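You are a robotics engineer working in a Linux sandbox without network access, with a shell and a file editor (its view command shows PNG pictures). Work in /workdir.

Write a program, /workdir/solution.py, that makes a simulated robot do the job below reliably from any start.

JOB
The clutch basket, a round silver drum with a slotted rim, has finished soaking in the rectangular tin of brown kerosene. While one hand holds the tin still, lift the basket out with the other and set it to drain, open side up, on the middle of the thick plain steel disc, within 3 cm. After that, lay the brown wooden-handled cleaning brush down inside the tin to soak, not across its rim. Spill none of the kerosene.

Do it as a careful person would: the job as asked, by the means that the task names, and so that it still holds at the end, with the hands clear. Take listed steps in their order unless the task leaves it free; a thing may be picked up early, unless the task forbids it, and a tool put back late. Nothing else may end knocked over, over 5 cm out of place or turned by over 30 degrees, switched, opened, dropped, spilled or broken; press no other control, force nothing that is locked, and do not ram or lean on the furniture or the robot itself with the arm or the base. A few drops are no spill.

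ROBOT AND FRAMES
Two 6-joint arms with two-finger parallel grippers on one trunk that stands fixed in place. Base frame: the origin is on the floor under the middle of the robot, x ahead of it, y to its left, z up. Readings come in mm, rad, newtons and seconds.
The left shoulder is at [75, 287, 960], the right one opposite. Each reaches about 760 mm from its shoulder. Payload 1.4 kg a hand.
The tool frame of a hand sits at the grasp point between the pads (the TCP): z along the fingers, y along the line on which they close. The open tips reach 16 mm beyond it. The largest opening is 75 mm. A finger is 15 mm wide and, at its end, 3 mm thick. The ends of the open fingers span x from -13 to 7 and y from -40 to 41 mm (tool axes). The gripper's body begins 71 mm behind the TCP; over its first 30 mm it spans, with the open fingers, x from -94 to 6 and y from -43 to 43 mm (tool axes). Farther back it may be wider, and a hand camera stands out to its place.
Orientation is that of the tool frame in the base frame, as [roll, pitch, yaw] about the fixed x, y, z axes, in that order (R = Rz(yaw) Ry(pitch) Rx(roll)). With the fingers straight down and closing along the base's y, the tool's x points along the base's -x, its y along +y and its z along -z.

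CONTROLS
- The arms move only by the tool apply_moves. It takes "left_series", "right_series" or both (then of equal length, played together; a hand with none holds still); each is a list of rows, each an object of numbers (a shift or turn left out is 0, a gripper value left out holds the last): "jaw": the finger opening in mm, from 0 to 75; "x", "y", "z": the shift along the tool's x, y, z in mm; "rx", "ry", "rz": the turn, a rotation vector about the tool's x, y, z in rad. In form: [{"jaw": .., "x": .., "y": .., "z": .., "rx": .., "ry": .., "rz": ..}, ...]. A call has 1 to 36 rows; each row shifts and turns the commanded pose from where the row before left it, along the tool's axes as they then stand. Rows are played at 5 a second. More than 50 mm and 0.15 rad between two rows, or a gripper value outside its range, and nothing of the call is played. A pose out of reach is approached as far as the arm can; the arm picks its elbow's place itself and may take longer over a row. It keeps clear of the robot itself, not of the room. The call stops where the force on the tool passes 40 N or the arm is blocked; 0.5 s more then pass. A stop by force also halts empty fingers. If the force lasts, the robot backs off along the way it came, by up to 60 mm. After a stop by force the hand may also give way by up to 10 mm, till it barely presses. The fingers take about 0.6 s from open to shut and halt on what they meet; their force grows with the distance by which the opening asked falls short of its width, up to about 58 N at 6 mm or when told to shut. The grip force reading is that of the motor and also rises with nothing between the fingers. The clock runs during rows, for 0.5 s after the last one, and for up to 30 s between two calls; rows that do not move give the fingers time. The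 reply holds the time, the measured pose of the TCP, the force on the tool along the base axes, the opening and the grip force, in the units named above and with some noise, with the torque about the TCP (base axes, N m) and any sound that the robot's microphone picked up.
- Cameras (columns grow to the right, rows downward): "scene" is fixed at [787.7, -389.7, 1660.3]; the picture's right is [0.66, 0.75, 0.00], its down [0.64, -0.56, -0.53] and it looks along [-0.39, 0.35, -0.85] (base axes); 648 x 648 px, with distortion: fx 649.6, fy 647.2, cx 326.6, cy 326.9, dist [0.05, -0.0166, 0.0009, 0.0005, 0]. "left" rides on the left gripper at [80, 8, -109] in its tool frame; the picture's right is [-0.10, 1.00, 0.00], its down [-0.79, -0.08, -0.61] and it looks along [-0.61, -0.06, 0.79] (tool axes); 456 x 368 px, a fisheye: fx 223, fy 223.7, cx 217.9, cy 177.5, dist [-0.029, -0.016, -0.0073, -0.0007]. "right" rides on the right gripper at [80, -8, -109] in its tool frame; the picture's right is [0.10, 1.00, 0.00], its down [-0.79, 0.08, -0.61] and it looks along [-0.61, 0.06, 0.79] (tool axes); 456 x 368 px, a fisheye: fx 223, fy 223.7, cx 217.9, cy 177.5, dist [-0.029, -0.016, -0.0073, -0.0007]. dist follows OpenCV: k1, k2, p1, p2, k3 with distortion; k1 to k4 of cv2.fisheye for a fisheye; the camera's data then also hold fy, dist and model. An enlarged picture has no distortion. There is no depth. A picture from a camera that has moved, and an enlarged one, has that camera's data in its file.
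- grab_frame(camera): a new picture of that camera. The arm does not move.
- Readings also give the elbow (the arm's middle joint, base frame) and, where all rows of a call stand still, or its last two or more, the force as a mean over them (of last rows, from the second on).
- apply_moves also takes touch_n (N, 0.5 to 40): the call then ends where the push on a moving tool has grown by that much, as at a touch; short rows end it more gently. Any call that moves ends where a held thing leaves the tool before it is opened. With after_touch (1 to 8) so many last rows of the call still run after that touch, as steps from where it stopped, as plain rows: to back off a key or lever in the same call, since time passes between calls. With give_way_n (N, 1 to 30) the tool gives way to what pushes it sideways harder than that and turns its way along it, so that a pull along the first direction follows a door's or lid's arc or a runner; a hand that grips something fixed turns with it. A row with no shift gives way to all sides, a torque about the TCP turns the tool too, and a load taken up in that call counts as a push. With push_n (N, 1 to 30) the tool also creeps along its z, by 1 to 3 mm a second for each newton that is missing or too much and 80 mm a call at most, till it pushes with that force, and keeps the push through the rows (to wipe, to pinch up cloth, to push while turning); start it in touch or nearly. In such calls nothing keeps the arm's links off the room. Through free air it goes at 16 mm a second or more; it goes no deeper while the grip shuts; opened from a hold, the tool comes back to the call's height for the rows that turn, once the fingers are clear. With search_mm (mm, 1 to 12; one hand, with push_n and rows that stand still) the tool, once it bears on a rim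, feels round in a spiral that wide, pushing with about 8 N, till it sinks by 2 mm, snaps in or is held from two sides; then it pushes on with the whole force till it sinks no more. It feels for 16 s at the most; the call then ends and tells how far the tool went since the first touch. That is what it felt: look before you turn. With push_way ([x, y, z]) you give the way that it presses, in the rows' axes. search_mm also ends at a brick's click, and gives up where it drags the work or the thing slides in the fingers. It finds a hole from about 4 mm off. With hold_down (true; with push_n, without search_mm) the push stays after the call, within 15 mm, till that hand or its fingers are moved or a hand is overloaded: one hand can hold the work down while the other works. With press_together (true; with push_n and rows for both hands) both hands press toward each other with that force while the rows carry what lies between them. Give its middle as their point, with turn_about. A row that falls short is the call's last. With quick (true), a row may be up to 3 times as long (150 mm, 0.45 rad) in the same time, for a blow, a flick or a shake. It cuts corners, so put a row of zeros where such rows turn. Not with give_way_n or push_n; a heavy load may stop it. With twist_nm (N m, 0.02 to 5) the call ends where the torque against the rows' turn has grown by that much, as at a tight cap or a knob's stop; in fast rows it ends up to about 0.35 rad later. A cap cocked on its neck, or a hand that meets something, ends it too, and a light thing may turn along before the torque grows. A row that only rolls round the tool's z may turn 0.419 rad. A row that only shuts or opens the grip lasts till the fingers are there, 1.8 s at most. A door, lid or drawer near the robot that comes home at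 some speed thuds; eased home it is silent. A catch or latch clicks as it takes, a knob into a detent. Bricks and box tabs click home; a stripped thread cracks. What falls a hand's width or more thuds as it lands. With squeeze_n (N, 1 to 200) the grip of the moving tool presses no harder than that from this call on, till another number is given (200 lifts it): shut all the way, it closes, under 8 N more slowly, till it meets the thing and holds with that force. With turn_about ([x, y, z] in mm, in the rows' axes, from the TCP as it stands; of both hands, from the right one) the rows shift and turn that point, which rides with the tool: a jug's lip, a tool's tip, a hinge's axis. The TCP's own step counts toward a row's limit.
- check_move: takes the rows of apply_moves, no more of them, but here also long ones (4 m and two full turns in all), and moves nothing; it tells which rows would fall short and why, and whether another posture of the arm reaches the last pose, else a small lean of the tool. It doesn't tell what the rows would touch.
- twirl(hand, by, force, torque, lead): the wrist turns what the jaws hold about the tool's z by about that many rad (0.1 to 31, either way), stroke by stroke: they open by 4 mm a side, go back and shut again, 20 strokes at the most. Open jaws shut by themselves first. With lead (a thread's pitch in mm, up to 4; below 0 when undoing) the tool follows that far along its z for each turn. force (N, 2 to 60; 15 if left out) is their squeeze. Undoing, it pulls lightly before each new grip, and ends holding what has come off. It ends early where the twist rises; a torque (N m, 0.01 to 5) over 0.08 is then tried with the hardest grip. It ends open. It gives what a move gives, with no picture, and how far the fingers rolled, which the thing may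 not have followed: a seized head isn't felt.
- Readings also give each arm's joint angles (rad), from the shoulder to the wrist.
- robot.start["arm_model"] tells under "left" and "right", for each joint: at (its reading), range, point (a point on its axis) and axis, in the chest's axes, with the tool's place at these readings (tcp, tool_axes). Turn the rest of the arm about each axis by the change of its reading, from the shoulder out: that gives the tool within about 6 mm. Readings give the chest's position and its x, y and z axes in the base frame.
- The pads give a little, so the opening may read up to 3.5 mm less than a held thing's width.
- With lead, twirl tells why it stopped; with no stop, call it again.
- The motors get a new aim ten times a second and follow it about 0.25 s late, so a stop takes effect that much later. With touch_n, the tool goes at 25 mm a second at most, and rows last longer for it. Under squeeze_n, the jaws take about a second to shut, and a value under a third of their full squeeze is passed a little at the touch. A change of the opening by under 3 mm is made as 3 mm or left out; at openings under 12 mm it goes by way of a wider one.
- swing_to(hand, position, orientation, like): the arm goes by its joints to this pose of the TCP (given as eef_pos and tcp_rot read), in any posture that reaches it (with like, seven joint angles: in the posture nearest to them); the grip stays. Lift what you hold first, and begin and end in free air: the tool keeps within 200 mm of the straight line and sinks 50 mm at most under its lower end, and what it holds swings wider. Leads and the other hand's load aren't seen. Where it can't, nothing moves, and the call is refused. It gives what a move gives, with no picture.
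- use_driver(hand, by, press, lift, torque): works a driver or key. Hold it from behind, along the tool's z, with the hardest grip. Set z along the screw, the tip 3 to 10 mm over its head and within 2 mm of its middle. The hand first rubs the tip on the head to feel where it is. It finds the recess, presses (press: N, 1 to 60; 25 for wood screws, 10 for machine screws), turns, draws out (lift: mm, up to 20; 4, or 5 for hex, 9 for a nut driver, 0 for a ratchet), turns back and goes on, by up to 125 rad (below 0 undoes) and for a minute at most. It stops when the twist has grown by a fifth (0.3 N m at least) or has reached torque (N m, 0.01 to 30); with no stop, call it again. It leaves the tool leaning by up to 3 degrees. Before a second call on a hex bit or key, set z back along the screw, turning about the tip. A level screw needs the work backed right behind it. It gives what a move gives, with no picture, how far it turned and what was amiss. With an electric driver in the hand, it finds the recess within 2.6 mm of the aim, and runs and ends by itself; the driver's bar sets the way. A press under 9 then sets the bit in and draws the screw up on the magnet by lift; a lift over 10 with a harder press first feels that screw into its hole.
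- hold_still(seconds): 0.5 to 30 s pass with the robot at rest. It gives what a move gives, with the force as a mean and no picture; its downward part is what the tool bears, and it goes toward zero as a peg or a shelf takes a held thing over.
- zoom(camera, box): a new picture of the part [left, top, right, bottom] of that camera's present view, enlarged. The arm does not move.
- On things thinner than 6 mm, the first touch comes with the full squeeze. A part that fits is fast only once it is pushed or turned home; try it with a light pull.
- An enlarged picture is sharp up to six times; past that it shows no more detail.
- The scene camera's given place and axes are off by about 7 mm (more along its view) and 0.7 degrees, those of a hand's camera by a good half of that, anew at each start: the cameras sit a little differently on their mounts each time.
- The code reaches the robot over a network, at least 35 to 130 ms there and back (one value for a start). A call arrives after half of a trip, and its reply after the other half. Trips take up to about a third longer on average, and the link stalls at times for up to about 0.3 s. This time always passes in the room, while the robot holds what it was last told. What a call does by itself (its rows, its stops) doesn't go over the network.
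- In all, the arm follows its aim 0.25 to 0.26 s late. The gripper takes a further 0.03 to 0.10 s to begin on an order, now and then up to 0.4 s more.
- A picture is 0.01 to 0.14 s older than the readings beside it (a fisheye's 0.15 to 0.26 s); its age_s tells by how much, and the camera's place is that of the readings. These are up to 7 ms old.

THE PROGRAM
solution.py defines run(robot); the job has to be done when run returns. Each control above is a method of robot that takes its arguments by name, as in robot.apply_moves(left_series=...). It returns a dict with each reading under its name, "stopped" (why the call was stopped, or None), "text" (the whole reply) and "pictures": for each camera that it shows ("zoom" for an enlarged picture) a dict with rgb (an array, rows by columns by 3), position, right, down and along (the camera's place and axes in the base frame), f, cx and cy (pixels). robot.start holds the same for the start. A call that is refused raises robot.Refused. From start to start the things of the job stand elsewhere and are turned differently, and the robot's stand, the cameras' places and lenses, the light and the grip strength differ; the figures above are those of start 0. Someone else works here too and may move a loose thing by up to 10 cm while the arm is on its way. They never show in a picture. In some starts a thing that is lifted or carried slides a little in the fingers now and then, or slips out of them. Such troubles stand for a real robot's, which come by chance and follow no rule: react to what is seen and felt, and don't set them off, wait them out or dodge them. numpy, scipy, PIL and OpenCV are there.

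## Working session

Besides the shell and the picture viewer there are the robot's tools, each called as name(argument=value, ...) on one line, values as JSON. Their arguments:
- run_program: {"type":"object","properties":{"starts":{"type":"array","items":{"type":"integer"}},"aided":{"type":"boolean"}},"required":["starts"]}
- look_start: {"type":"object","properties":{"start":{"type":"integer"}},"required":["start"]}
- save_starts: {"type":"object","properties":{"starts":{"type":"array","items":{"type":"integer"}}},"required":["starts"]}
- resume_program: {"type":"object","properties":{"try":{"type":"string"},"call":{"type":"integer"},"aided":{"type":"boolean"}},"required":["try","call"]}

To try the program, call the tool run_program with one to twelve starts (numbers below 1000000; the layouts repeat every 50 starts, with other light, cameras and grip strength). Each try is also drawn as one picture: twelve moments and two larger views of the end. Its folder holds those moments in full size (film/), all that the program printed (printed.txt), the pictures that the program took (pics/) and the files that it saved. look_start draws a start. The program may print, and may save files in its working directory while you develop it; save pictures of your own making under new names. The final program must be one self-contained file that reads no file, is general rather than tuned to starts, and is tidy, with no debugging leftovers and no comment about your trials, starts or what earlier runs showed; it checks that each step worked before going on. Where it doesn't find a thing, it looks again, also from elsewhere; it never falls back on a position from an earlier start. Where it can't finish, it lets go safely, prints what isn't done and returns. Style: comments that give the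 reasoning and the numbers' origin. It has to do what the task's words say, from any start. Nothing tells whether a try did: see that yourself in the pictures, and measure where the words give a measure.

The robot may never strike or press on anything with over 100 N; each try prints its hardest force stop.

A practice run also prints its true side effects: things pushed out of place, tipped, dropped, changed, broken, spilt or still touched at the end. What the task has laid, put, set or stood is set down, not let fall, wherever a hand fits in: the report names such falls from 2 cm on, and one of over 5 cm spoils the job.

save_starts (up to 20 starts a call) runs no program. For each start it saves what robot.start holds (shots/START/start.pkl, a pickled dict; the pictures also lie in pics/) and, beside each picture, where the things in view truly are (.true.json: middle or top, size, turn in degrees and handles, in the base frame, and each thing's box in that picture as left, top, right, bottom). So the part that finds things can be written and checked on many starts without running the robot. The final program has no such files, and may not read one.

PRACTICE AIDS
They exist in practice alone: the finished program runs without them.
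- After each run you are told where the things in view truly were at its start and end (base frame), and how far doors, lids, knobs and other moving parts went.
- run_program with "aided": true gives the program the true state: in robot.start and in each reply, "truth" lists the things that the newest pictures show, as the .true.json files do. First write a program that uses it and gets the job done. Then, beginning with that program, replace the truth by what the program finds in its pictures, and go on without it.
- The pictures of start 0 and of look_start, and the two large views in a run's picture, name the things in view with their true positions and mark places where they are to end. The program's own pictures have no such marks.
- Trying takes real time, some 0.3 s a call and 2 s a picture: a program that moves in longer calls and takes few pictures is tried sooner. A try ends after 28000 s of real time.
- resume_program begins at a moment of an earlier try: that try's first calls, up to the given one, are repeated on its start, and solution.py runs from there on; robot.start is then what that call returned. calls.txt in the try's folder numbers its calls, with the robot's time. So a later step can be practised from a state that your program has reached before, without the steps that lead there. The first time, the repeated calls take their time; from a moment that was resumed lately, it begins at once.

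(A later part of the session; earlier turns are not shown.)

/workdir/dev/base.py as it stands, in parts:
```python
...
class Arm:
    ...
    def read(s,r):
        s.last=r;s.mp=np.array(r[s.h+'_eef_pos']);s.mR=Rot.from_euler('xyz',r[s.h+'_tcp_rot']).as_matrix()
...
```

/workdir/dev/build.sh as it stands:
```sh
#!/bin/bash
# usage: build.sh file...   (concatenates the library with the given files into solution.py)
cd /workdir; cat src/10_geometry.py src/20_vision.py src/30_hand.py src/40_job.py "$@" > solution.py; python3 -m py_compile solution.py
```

```bash
cd /workdir && ls runs/050_start24/film | tail -4; python3 - <<'E'
from PIL import Image
import glob
f=sorted(glob.glob('/workdir/runs/050_start24/film/*'))
ims=[Image.open(x).convert('RGB') for x in (f[-5],f[-3])]
print([i.size for i in ims])
ims=[i.resize((450,int(450*i.size[1]/i.size[0]))) for i in ims]
o=Image.new('RGB',(900,max(i.size[1] for i in ims))); [o.paste(i,(450*k,0)) for k,i in enumerate(ims)]; o.save('/workdir/dev/a.png')
E
```

```text
08_48s.png
09_59s.png
10_65s.png
11_69s.png
[(640, 400), (640, 400)]
```

View /workdir/dev/a.png

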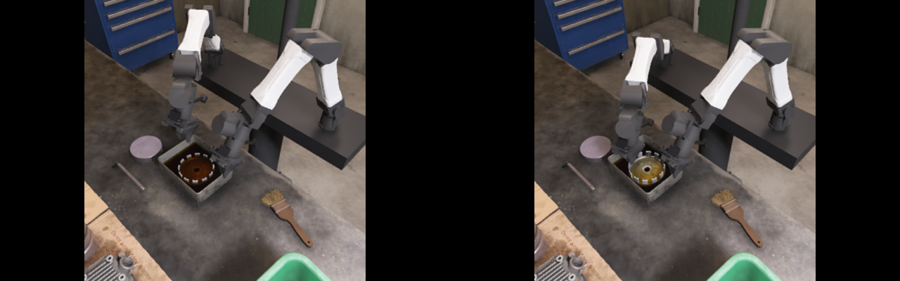

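```bash
cd /workdir && cp -r src dev/src_v11 && dev/build.sh dev/wrap.py
```

```text
(no output)
```

run_program(starts=[24,314,320,331,332,333,334,335,336,337], aided=true)

```text
start 24: the program ran to its end; ended at 153 s after 100 calls; force stops 0; side effects: none; picture: runs/051_start24/film.png
truly, at the start (base frame, mm): clutch basket middle [510.0, 70.0, 785.0], turned -90.0 degrees; kerosene wash tin middle [510.0, 70.0, 797.0], turned -90.0 degrees; steel anvil disc middle [567.0, -153.0, 773.0], turned -134.0 degrees; cleaning brush middle [431.0, 424.0, 767.0], turned -106.0 degrees
truly, at the end (base frame, mm): clutch basket middle [564.0, -148.0, 808.0], turned -102.0 degrees; kerosene wash tin middle [511.0, 69.0, 797.0], turned -90.0 degrees; steel anvil disc middle [567.0, -153.0, 773.0], turned -134.0 degrees; cleaning brush middle [494.0, 87.0, 780.0], turned -56.0 degrees
truly, parts that move: connecting rod turns from 0 (shut) to 360 (open) degrees: 0 at the start, 0 to 0 on the way, 0 at the end
Done: the basket drains on the disc and the brush soaks in the tin.

start 314: the program ran to its end; ended at 209 s after 138 calls; force stops 0; side effects: none; picture: runs/051_start314/film.png
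truly, at the start (base frame, mm): clutch basket middle [560.0, 20.0, 785.0], turned -90.0 degrees; kerosene wash tin middle [560.0, 20.0, 797.0], turned -90.0 degrees; steel anvil disc middle [522.0, -307.0, 773.0], turned 167.0 degrees; cleaning brush middle [601.0, 248.0, 767.0], turned 129.0 degrees
truly, at the end (base frame, mm): clutch basket middle [527.0, -307.0, 808.0], turned -100.0 degrees; kerosene wash tin middle [560.0, 19.0, 797.0], turned -90.0 degrees; steel anvil disc middle [522.0, -307.0, 773.0], turned 167.0 degrees; cleaning brush middle [545.0, 37.0, 780.0], turned -56.0 degrees
truly, parts that move: main bearing ring turns from 0 (shut) to 360 (open) degrees: 0 at the start, 0 to 0 on the way, 0 at the end; connecting rod turns from 0 (shut) to 360 (open) degrees: 0 at the start, 0 to 0 on the way, 0 at the end; lower bearing ring turns from 0 (shut) to 360 (open) degrees: 0 at the start, 0 to 0 on the way, 0 at the end
Done: the basket drains on the disc and the brush soaks in the tin.

start 320: the program ran to its end; ended at 192 s after 132 calls; force stops 0; side effects: none; picture: runs/051_start320/film.png
truly, at the start (base frame, mm): clutch basket middle [560.0, -30.0, 785.0], turned -90.0 degrees; kerosene wash tin middle [560.0, -30.0, 797.0], turned -90.0 degrees; steel anvil disc middle [549.0, -319.0, 773.0], turned 131.0 degrees; cleaning brush middle [476.0, 185.0, 767.0], turned 170.0 degrees
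truly, at the end (base frame, mm): clutch basket middle [544.0, -319.0, 808.0], turned -91.0 degrees; kerosene wash tin middle [561.0, -30.0, 797.0], turned -91.0 degrees; steel anvil disc middle [549.0, -319.0, 773.0], turned 131.0 degrees; cleaning brush middle [544.0, -11.0, 780.0], turned -56.0 degrees
truly, parts that move: connecting rod turns from 0 (shut) to 360 (open) degrees: 0 at the start, 0 to 0 on the way, 0 at the end
Done: the basket drains on the disc and the brush soaks in the tin.

start 331: the program ran to its end; ended at 207 s after 137 calls; force stops 0; side effects: none; picture: runs/051_start331/film.png
truly, at the start (base frame, mm): clutch basket middle [510.0, -30.0, 785.0], turned -90.0 degrees; kerosene wash tin middle [510.0, -30.0, 797.0], turned -90.0 degrees; steel anvil disc middle [531.0, -349.0, 773.0], turned 134.0 degrees; cleaning brush middle [563.0, 196.0, 767.0], turned 141.0 degrees
truly, at the end (base frame, mm): clutch basket middle [529.0, -352.0, 808.0], turned -91.0 degrees; kerosene wash tin middle [511.0, -31.0, 797.0], turned -90.0 degrees; steel anvil disc middle [531.0, -349.0, 773.0], turned 134.0 degrees; cleaning brush middle [494.0, -13.0, 780.0], turned -56.0 degrees
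truly, parts that move: main bearing ring turns from 0 (shut) to 360 (open) degrees: 0 at the start, 0 to 0 on the way, 0 at the end; lower bearing ring turns from 0 (shut) to 360 (open) degrees: 0 at the start, 0 to 0 on the way, 0 at the end; connecting rod turns from 0 (shut) to 360 (open) degrees: 0 at the start, 0 to 0 on the way, 0 at the end
Done: the basket drains on the disc and the brush soaks in the tin.

start 332: the program ran to its end; ended at 214 s after 137 calls; force stops 0; side effects: none; picture: runs/051_start332/film.png
truly, at the start (base frame, mm): clutch basket middle [560.0, 20.0, 785.0], turned -90.0 degrees; kerosene wash tin middle [560.0, 20.0, 797.0], turned -90.0 degrees; steel anvil disc middle [456.0, -196.0, 773.0], turned -85.0 degrees; cleaning brush middle [459.0, 274.0, 767.0], turned 114.0 degrees
truly, at the end (base frame, mm): clutch basket middle [461.0, -193.0, 808.0], turned -100.0 degrees; kerosene wash tin middle [562.0, 19.0, 797.0], turned -90.0 degrees; steel anvil disc middle [456.0, -196.0, 773.0], turned -85.0 degrees; cleaning brush middle [547.0, 37.0, 780.0], turned -57.0 degrees
truly, parts that move: connecting rod turns from 0 (shut) to 360 (open) degrees: 0 at the start, 0 to 0 on the way, 0 at the end
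Done: the basket drains on the disc and the brush soaks in the tin.

start 333: the program ran to its end; ended at 146 s after 99 calls; force stops 0; side effects: none; picture: runs/051_start333/film.png
truly, at the start (base frame, mm): clutch basket middle [560.0, 20.0, 785.0], turned -90.0 degrees; kerosene wash tin middle [560.0, 20.0, 797.0], turned -90.0 degrees; steel anvil disc middle [462.0, -276.0, 773.0], turned 160.0 degrees; cleaning brush middle [544.0, 239.0, 767.0], turned 35.0 degrees
truly, at the end (base frame, mm): clutch basket middle [458.0, -276.0, 808.0], turned -91.0 degrees; kerosene wash tin middle [561.0, 19.0, 797.0], turned -90.0 degrees; steel anvil disc middle [462.0, -276.0, 773.0], turned 160.0 degrees; cleaning brush middle [548.0, 38.0, 780.0], turned -58.0 degrees
Done: the basket drains on the disc and the brush soaks in the tin.

start 334: the program ran to its end; ended at 279 s after 197 calls; force stops 0; side effects: none; picture: runs/051_start334/film.png
truly, at the start (base frame, mm): clutch basket middle [560.0, 20.0, 785.0], turned -90.0 degrees; kerosene wash tin middle [560.0, 20.0, 797.0], turned -90.0 degrees; steel anvil disc middle [586.0, -257.0, 773.0], turned 33.0 degrees; cleaning brush middle [514.0, 310.0, 767.0], turned 156.0 degrees
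truly, at the end (base frame, mm): clutch basket middle [583.0, -255.0, 808.0], turned -91.0 degrees; kerosene wash tin middle [561.0, 19.0, 797.0], turned -90.0 degrees; steel anvil disc middle [586.0, -257.0, 773.0], turned 33.0 degrees; cleaning brush middle [543.0, 36.0, 780.0], turned -56.0 degrees
truly, parts that move: connecting rod turns from 0 (shut) to 360 (open) degrees: 0 at the start, 0 to 0 on the way, 0 at the end
Trying again: the left hand stopped short: stopped in row 7 (left hand): the held thing left the tool; the commanded pose is now the measured one
Trying again: the left hand stopped short: stopped in row 6 (left hand): the held thing left the tool; the commanded pose is now the measured one
Done: the basket drains on the disc and the brush soaks in the tin.

start 335: the program ran to its end; ended at 156 s after 103 calls; force stops 0; side effects: none; picture: runs/051_start335/film.png
truly, at the start (base frame, mm): clutch basket middle [610.0, 20.0, 785.0], turned -90.0 degrees; kerosene wash tin middle [610.0, 20.0, 797.0], turned -90.0 degrees; steel anvil disc middle [583.0, -278.0, 773.0], turned 83.0 degrees; cleaning brush middle [520.0, 291.0, 767.0], turned -16.0 degrees
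truly, at the end (base frame, mm): clutch basket middle [583.0, -276.0, 808.0], turned -92.0 degrees; kerosene wash tin middle [610.0, 20.0, 797.0], turned -90.0 degrees; steel anvil disc middle [583.0, -278.0, 773.0], turned 83.0 degrees; cleaning brush middle [595.0, 39.0, 780.0], turned -57.0 degrees
truly, parts that move: connecting rod turns from 0 (shut) to 360 (open) degrees: 0 at the start, 0 to 0 on the way, 0 at the end
Done: the basket drains on the disc and the brush soaks in the tin.

start 336: the program ran to its end; ended at 201 s after 133 calls; force stops 0; side effects: none; picture: runs/051_start336/film.png
truly, at the start (base frame, mm): clutch basket middle [560.0, 20.0, 785.0], turned -90.0 degrees; kerosene wash tin middle [560.0, 20.0, 797.0], turned -90.0 degrees; steel anvil disc middle [504.0, -277.0, 773.0], turned 80.0 degrees; cleaning brush middle [513.0, 302.0, 767.0], turned -179.0 degrees
truly, at the end (base frame, mm): clutch basket middle [501.0, -278.0, 808.0], turned -90.0 degrees; kerosene wash tin middle [561.0, 19.0, 797.0], turned -90.0 degrees; steel anvil disc middle [504.0, -277.0, 773.0], turned 80.0 degrees; cleaning brush middle [546.0, 37.0, 780.0], turned -56.0 degrees
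Done: the basket drains on the disc and the brush soaks in the tin.

start 337: the program ran to its end; ended at 140 s after 94 calls; force stops 0; side effects: none; picture: runs/051_start337/film.png
truly, at the start (base frame, mm): clutch basket middle [560.0, 20.0, 785.0], turned -90.0 degrees; kerosene wash tin middle [560.0, 20.0, 797.0], turned -90.0 degrees; steel anvil disc middle [514.0, -204.0, 773.0], turned -48.0 degrees; cleaning brush middle [452.0, 361.0, 767.0], turned -119.0 degrees
truly, at the end (base frame, mm): clutch basket middle [515.0, -204.0, 808.0], turned -97.0 degrees; kerosene wash tin middle [561.0, 19.0, 797.0], turned -90.0 degrees; steel anvil disc middle [514.0, -204.0, 773.0], turned -48.0 degrees; cleaning brush middle [541.0, 39.0, 780.0], turned -57.0 degrees
truly, parts that move: connecting rod turns from 0 (shut) to 360 (open) degrees: 0 at the start, 0 to 0 on the way, 0 at the end
Done: the basket drains on the disc and the brush soaks in the tin.
```

```bash
cd /workdir && dev/build.sh && wc -l solution.py && awk 'length>100' solution.py | wc -l && grep -n -i -E "truth|wrap|debug|open\(|imwrite|savez|pickle|trial|start [0-9]|earlier run" solution.py | head -20; python3 -c "import ast;ast.parse(open('solution.py').read());print('ok')"; diff -rq src dev/src_v11
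```

```text
1495 solution.py
0
ok
```

run_program(starts=[40,41,42,43,44,45,46,47,48,49])

```text
start 40: the program ran to its end; ended at 155 s after 107 calls; force stops 0; side effects: none; picture: runs/052_start40/film.png
truly, at the start (base frame, mm): clutch basket middle [610.0, 20.0, 785.0], turned -90.0 degrees; kerosene wash tin middle [610.0, 20.0, 797.0], turned -90.0 degrees; steel anvil disc middle [533.0, -231.0, 773.0], turned 55.0 degrees; cleaning brush middle [470.0, 369.0, 767.0], turned -24.0 degrees
truly, at the end (base frame, mm): clutch basket middle [531.0, -231.0, 808.0], turned -91.0 degrees; kerosene wash tin middle [611.0, 19.0, 797.0], turned -90.0 degrees; steel anvil disc middle [533.0, -231.0, 773.0], turned 55.0 degrees; cleaning brush middle [594.0, 37.0, 780.0], turned -56.0 degrees
Done: the basket drains on the disc and the brush soaks in the tin.

start 41: the program ran to its end; ended at 264 s after 196 calls; force stops 0; side effects: none; picture: runs/052_start41/film.png
truly, at the start (base frame, mm): clutch basket middle [510.0, -30.0, 785.0], turned -90.0 degrees; kerosene wash tin middle [510.0, -30.0, 797.0], turned -90.0 degrees; steel anvil disc middle [471.0, -216.0, 773.0], turned 0.0 degrees; cleaning brush middle [423.0, 185.0, 767.0], turned 154.0 degrees
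truly, at the end (base frame, mm): clutch basket middle [469.0, -215.0, 808.0], turned -88.0 degrees; kerosene wash tin middle [510.0, -30.0, 797.0], turned -90.0 degrees; steel anvil disc middle [471.0, -216.0, 773.0], turned 0.0 degrees; cleaning brush middle [494.0, -12.0, 780.0], turned -56.0 degrees; gear shift shaft middle [689.0, -193.0, 766.0], turned -90.0 degrees
truly, parts that move: connecting rod turns from 0 (shut) to 360 (open) degrees: 0 at the start, 0 to 0 on the way, 0 at the end
Trying again: the right hand stopped short: stopped in row 3 (right hand): the held thing left the tool; the commanded pose is now the measured one
The basket fell over the tin: kerosene may have been spilt.
Trying again: the left hand stopped short: stopped in row 7 (left hand): the held thing left the tool; the commanded pose is now the measured one
Trying again: the left hand stopped short: stopped in row 10 (left hand): the held thing left the tool; the commanded pose is now the measured one
Trying again: the left hand stopped short: stopped in row 6 (left hand): the held thing left the tool; the commanded pose is now the measured one
Done: the basket drains on the disc and the brush soaks in the tin.

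start 42: the program ran to its end; ended at 190 s after 132 calls; force stops 0; side effects: none; picture: runs/052_start42/film.png
truly, at the start (base frame, mm): clutch basket middle [510.0, 20.0, 785.0], turned -90.0 degrees; kerosene wash tin middle [510.0, 20.0, 797.0], turned -90.0 degrees; steel anvil disc middle [432.0, -333.0, 773.0], turned -28.0 degrees; cleaning brush middle [517.0, 273.0, 767.0], turned 172.0 degrees
truly, at the end (base frame, mm): clutch basket middle [432.0, -334.0, 808.0], turned -91.0 degrees; kerosene wash tin middle [511.0, 19.0, 797.0], turned -90.0 degrees; steel anvil disc middle [432.0, -333.0, 773.0], turned -28.0 degrees; cleaning brush middle [494.0, 39.0, 780.0], turned -56.0 degrees
Done: the basket drains on the disc and the brush soaks in the tin.

start 43: the program ran to its end; ended at 197 s after 130 calls; force stops 0; side effects: none; picture: runs/052_start43/film.png
truly, at the start (base frame, mm): clutch basket middle [610.0, 20.0, 785.0], turned -90.0 degrees; kerosene wash tin middle [610.0, 20.0, 797.0], turned -90.0 degrees; steel anvil disc middle [531.0, -284.0, 773.0], turned -57.0 degrees; cleaning brush middle [504.0, 322.0, 767.0], turned -110.0 degrees
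truly, at the end (base frame, mm): clutch basket middle [529.0, -282.0, 808.0], turned -94.0 degrees; kerosene wash tin middle [610.0, 19.0, 797.0], turned -90.0 degrees; steel anvil disc middle [531.0, -284.0, 773.0], turned -57.0 degrees; cleaning brush middle [594.0, 37.0, 780.0], turned -56.0 degrees
truly, parts that move: connecting rod turns from 0 (shut) to 360 (open) degrees: 0 at the start, 0 to 0 on the way, 0 at the end
Trying again: the right hand stopped short: stopped in row 1 (right hand): the held thing left the tool; the commanded pose is now the measured one
The basket fell over the tin: kerosene may have been spilt.
Done: the basket drains on the disc and the brush soaks in the tin.

start 44: the program ran to its end; ended at 231 s after 157 calls; force stops 0; side effects: none; picture: runs/052_start44/film.png
truly, at the start (base frame, mm): clutch basket middle [560.0, 70.0, 785.0], turned -90.0 degrees; kerosene wash tin middle [560.0, 70.0, 797.0], turned -90.0 degrees; steel anvil disc middle [623.0, -245.0, 773.0], turned 73.0 degrees; cleaning brush middle [606.0, 258.0, 767.0], turned 150.0 degrees
truly, at the end (base frame, mm): clutch basket middle [620.0, -243.0, 808.0], turned -91.0 degrees; kerosene wash tin middle [560.0, 70.0, 797.0], turned -90.0 degrees; steel anvil disc middle [623.0, -245.0, 773.0], turned 73.0 degrees; cleaning brush middle [544.0, 88.0, 780.0], turned -56.0 degrees
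truly, parts that move: connecting rod turns from 0 (shut) to 360 (open) degrees: 0 at the start, 0 to 0 on the way, 0 at the end; main bearing ring turns from 0 (shut) to 360 (open) degrees: 0 at the start, 0 to 0 on the way, 0 at the end; lower bearing ring turns from 0 (shut) to 360 (open) degrees: 0 at the start, 0 to 0 on the way, 0 at the end
Trying again: the left hand stopped short: stopped in row 5 (left hand): the held thing left the tool; the commanded pose is now the measured one
Done: the basket drains on the disc and the brush soaks in the tin.

start 45: the program ran to its end; ended at 196 s after 130 calls; force stops 0; side effects: none; picture: runs/052_start45/film.png
truly, at the start (base frame, mm): clutch basket middle [560.0, 20.0, 785.0], turned -90.0 degrees; kerosene wash tin middle [560.0, 20.0, 797.0], turned -90.0 degrees; steel anvil disc middle [511.0, -209.0, 773.0], turned 147.0 degrees; cleaning brush middle [487.0, 275.0, 767.0], turned -172.0 degrees
truly, at the end (base frame, mm): clutch basket middle [507.0, -211.0, 808.0], turned -91.0 degrees; kerosene wash tin middle [560.0, 20.0, 797.0], turned -90.0 degrees; steel anvil disc middle [511.0, -209.0, 773.0], turned 147.0 degrees; cleaning brush middle [544.0, 37.0, 780.0], turned -55.0 degrees
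truly, parts that move: connecting rod turns from 0 (shut) to 360 (open) degrees: 0 at the start, 0 to 0 on the way, 0 at the end; main bearing ring turns from 0 (shut) to 360 (open) degrees: 0 at the start, 0 to 0 on the way, 0 at the end
Done: the basket drains on the disc and the brush soaks in the tin.

start 46: the program ran to its end; ended at 172 s after 118 calls; force stops 0; side effects: none; picture: runs/052_start46/film.png
truly, at the start (base frame, mm): clutch basket middle [610.0, 20.0, 785.0], turned -90.0 degrees; kerosene wash tin middle [610.0, 20.0, 797.0], turned -90.0 degrees; steel anvil disc middle [547.0, -309.0, 773.0], turned -33.0 degrees; cleaning brush middle [556.0, 355.0, 767.0], turned 34.0 degrees
truly, at the end (base frame, mm): clutch basket middle [564.0, -310.0, 808.0], turned -106.0 degrees; kerosene wash tin middle [612.0, 20.0, 797.0], turned -90.0 degrees; steel anvil disc middle [547.0, -309.0, 773.0], turned -33.0 degrees; cleaning brush middle [594.0, 38.0, 780.0], turned -57.0 degrees
truly, parts that move: main bearing ring turns from 0 (shut) to 360 (open) degrees: 0 at the start, 0 to 0 on the way, 0 at the end; connecting rod turns from 0 (shut) to 360 (open) degrees: 0 at the start, 0 to 0 on the way, 0 at the end; lower bearing ring turns from 0 (shut) to 360 (open) degrees: 0 at the start, 0 to 0 on the way, 0 at the end
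Done: the basket drains on the disc and the brush soaks in the tin.

start 47: the program ran to its end; ended at 200 s after 135 calls; force stops 0; side effects: none; picture: runs/052_start47/film.png
truly, at the start (base frame, mm): clutch basket middle [610.0, 70.0, 785.0], turned -90.0 degrees; kerosene wash tin middle [610.0, 70.0, 797.0], turned -90.0 degrees; steel anvil disc middle [679.0, -235.0, 773.0], turned -154.0 degrees; cleaning brush middle [528.0, 228.0, 767.0], turned 176.0 degrees
truly, at the end (base frame, mm): clutch basket middle [676.0, -234.0, 808.0], turned -91.0 degrees; kerosene wash tin middle [611.0, 69.0, 797.0], turned -90.0 degrees; steel anvil disc middle [679.0, -235.0, 773.0], turned -154.0 degrees; cleaning brush middle [596.0, 88.0, 780.0], turned -57.0 degrees
Done: the basket drains on the disc and the brush soaks in the tin.

start 48: the program ran to its end; ended at 198 s after 133 calls; force stops 0; side effects: none; picture: runs/052_start48/film.png
truly, at the start (base frame, mm): clutch basket middle [560.0, 20.0, 785.0], turned -90.0 degrees; kerosene wash tin middle [560.0, 20.0, 797.0], turned -90.0 degrees; steel anvil disc middle [587.0, -295.0, 773.0], turned 69.0 degrees; cleaning brush middle [476.0, 239.0, 767.0], turned 111.0 degrees
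truly, at the end (base frame, mm): clutch basket middle [584.0, -292.0, 808.0], turned -91.0 degrees; kerosene wash tin middle [560.0, 19.0, 797.0], turned -90.0 degrees; steel anvil disc middle [587.0, -295.0, 773.0], turned 69.0 degrees; cleaning brush middle [543.0, 36.0, 780.0], turned -55.0 degrees
truly, parts that move: connecting rod turns from 0 (shut) to 360 (open) degrees: 0 at the start, 0 to 0 on the way, 0 at the end
Done: the basket drains on the disc and the brush soaks in the tin.

start 49: the program ran to its end; ended at 150 s after 98 calls; force stops 0; side effects: none; picture: runs/052_start49/film.png
truly, at the start (base frame, mm): clutch basket middle [560.0, 20.0, 785.0], turned -90.0 degrees; kerosene wash tin middle [560.0, 20.0, 797.0], turned -90.0 degrees; steel anvil disc middle [576.0, -200.0, 773.0], turned 174.0 degrees; cleaning brush middle [554.0, 340.0, 767.0], turned -9.0 degrees
truly, at the end (base frame, mm): clutch basket middle [570.0, -201.0, 808.0], turned -91.0 degrees; kerosene wash tin middle [561.0, 19.0, 797.0], turned -90.0 degrees; steel anvil disc middle [576.0, -200.0, 773.0], turned 174.0 degrees; cleaning brush middle [546.0, 37.0, 780.0], turned -57.0 degrees
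Done: the basket drains on the disc and the brush soaks in the tin.
```

View /workdir/runs/052_start41/film.png

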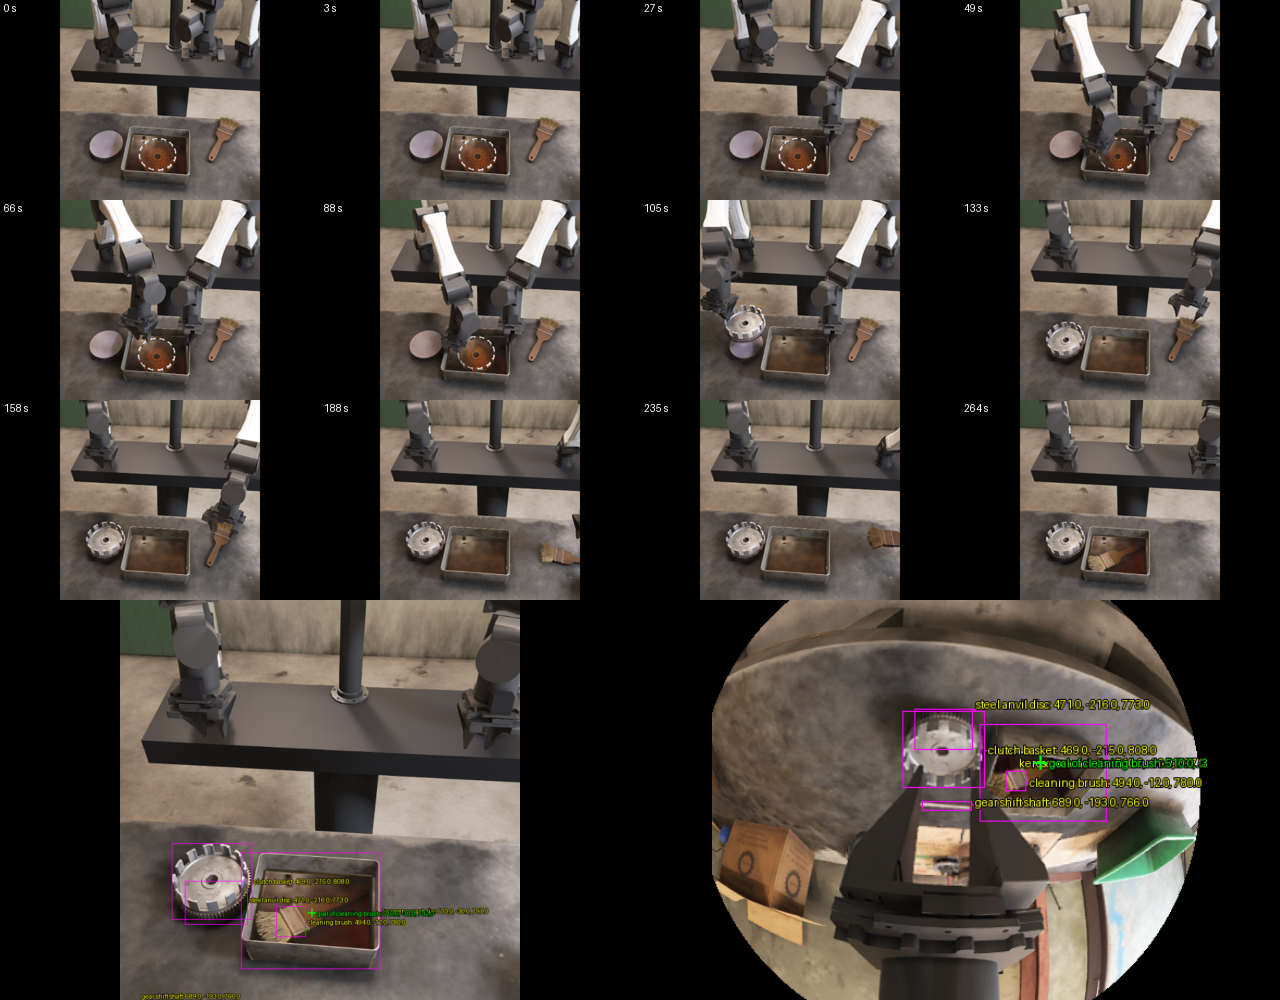

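View /workdir/runs/052_start46/film.png

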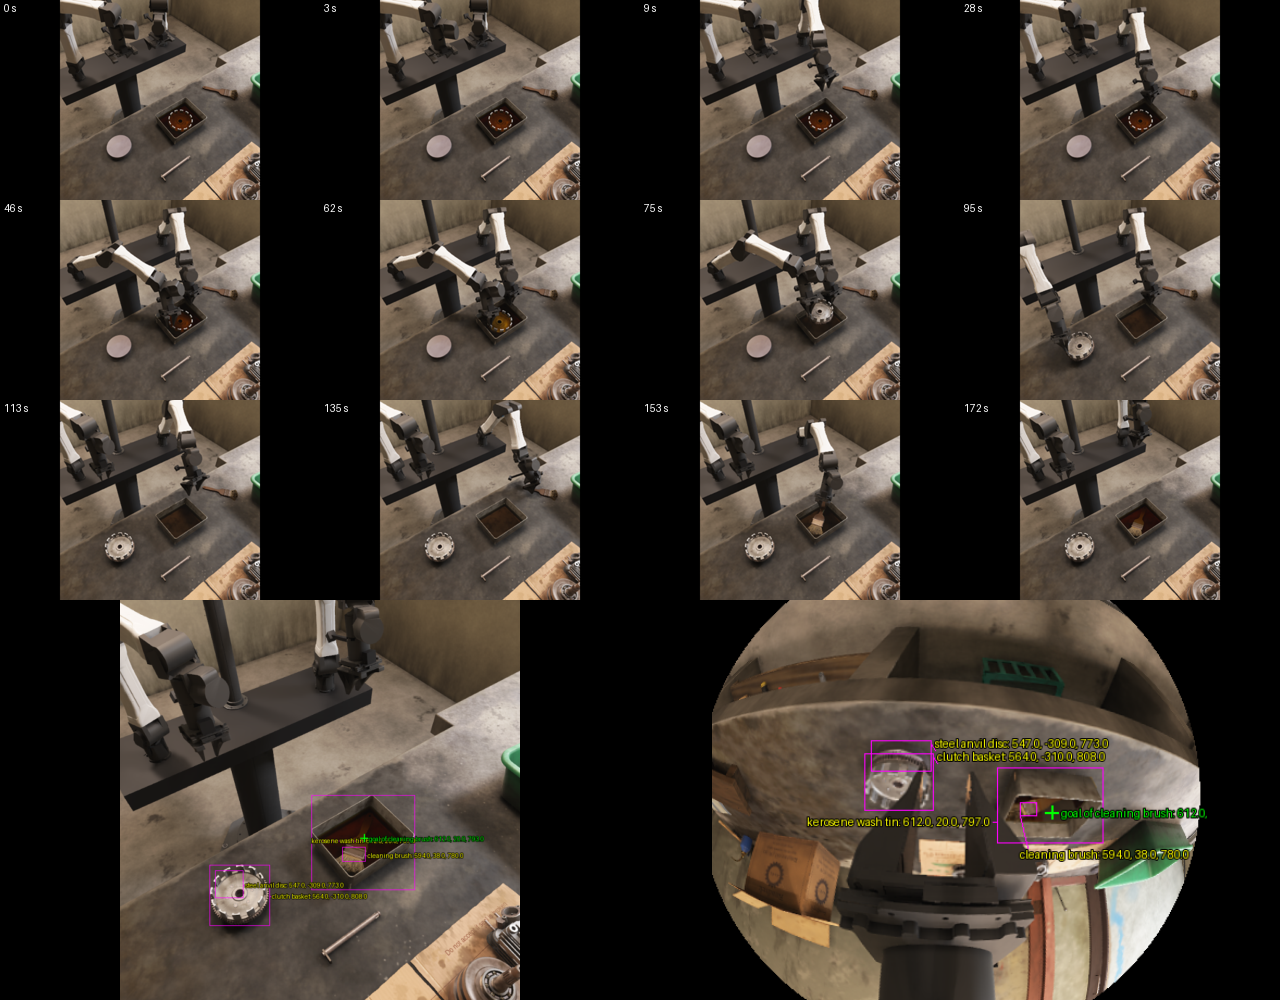

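```bash
cd /workdir && cp solution.py dev/solution_final_052.py && ls runs/052_start46 runs/052_start46/film && cat runs/052_start46/printed.txt && cat runs/052_start46/calls.txt | cut -c1-150 | sed -n 1,80p
```

```text
runs/052_start46:
calls.txt
film
film.png
pics
printed.txt
solution.py

runs/052_start46/film:
00_0s.png
01_3s.png
02_9s.png
03_28s.png
04_46s.png
05_62s.png
06_75s.png
07_95s.png
08_113s.png
09_135s.png
10_153s.png
11_172s.png
Done: the basket drains on the disc and the brush soaks in the tin.
1 0.1 s grab_frame
2 1.4 s grab_frame
3 2.6 s grab_frame
4 3.4 s grab_frame
5 5.5 s apply_moves
6 8.9 s apply_moves
7 9.0 s grab_frame
8 16.2 s apply_moves
9 17.4 s apply_moves
10 18.4 s apply_moves
11 19.4 s apply_moves
12 20.4 s apply_moves
13 20.5 s grab_frame
14 22.5 s apply_moves
15 23.9 s apply_moves
16 27.8 s apply_moves
17 29.2 s apply_moves
18 33.3 s apply_moves
19 33.4 s grab_frame
20 40.6 s apply_moves
21 41.8 s apply_moves
22 41.9 s grab_frame
23 44.4 s apply_moves
24 45.8 s apply_moves
25 47.0 s apply_moves
26 48.2 s apply_moves
27 49.2 s apply_moves
28 50.3 s apply_moves
29 51.3 s apply_moves
30 52.7 s apply_moves
31 53.7 s apply_moves
32 55.1 s apply_moves
33 56.3 s apply_moves
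34 57.5 s apply_moves
35 58.5 s apply_moves
36 59.5 s apply_moves
37 60.5 s apply_moves
38 61.9 s apply_moves
39 63.2 s apply_moves
40 64.6 s apply_moves
41 65.6 s apply_moves
42 66.8 s apply_moves
43 68.0 s apply_moves
44 69.2 s apply_moves
45 70.3 s apply_moves
46 71.7 s apply_moves
47 72.7 s apply_moves
48 75.3 s hold_still
49 79.2 s apply_moves
50 80.1 s apply_moves
51 81.2 s apply_moves
52 82.2 s apply_moves
53 82.3 s grab_frame
54 83.8 s apply_moves
55 84.9 s apply_moves
56 85.9 s apply_moves
57 86.0 s grab_frame
58 88.1 s apply_moves
59 89.3 s apply_moves
60 90.5 s apply_moves
61 91.7 s apply_moves
62 92.7 s apply_moves
63 94.5 s apply_moves
64 96.6 s apply_moves
65 98.2 s apply_moves
66 99.9 s apply_moves
67 100.9 s apply_moves
68 101.9 s apply_moves
69 102.0 s grab_frame
70 102.7 s grab_frame
71 106.2 s apply_moves
72 107.4 s apply_moves
73 109.4 s apply_moves
74 110.4 s apply_moves
75 111.2 s swing_to
76 111.3 s grab_frame
77 113.0 s apply_moves
78 116.1 s apply_moves
79 116.2 s grab_frame
80 118.1 s apply_moves
```

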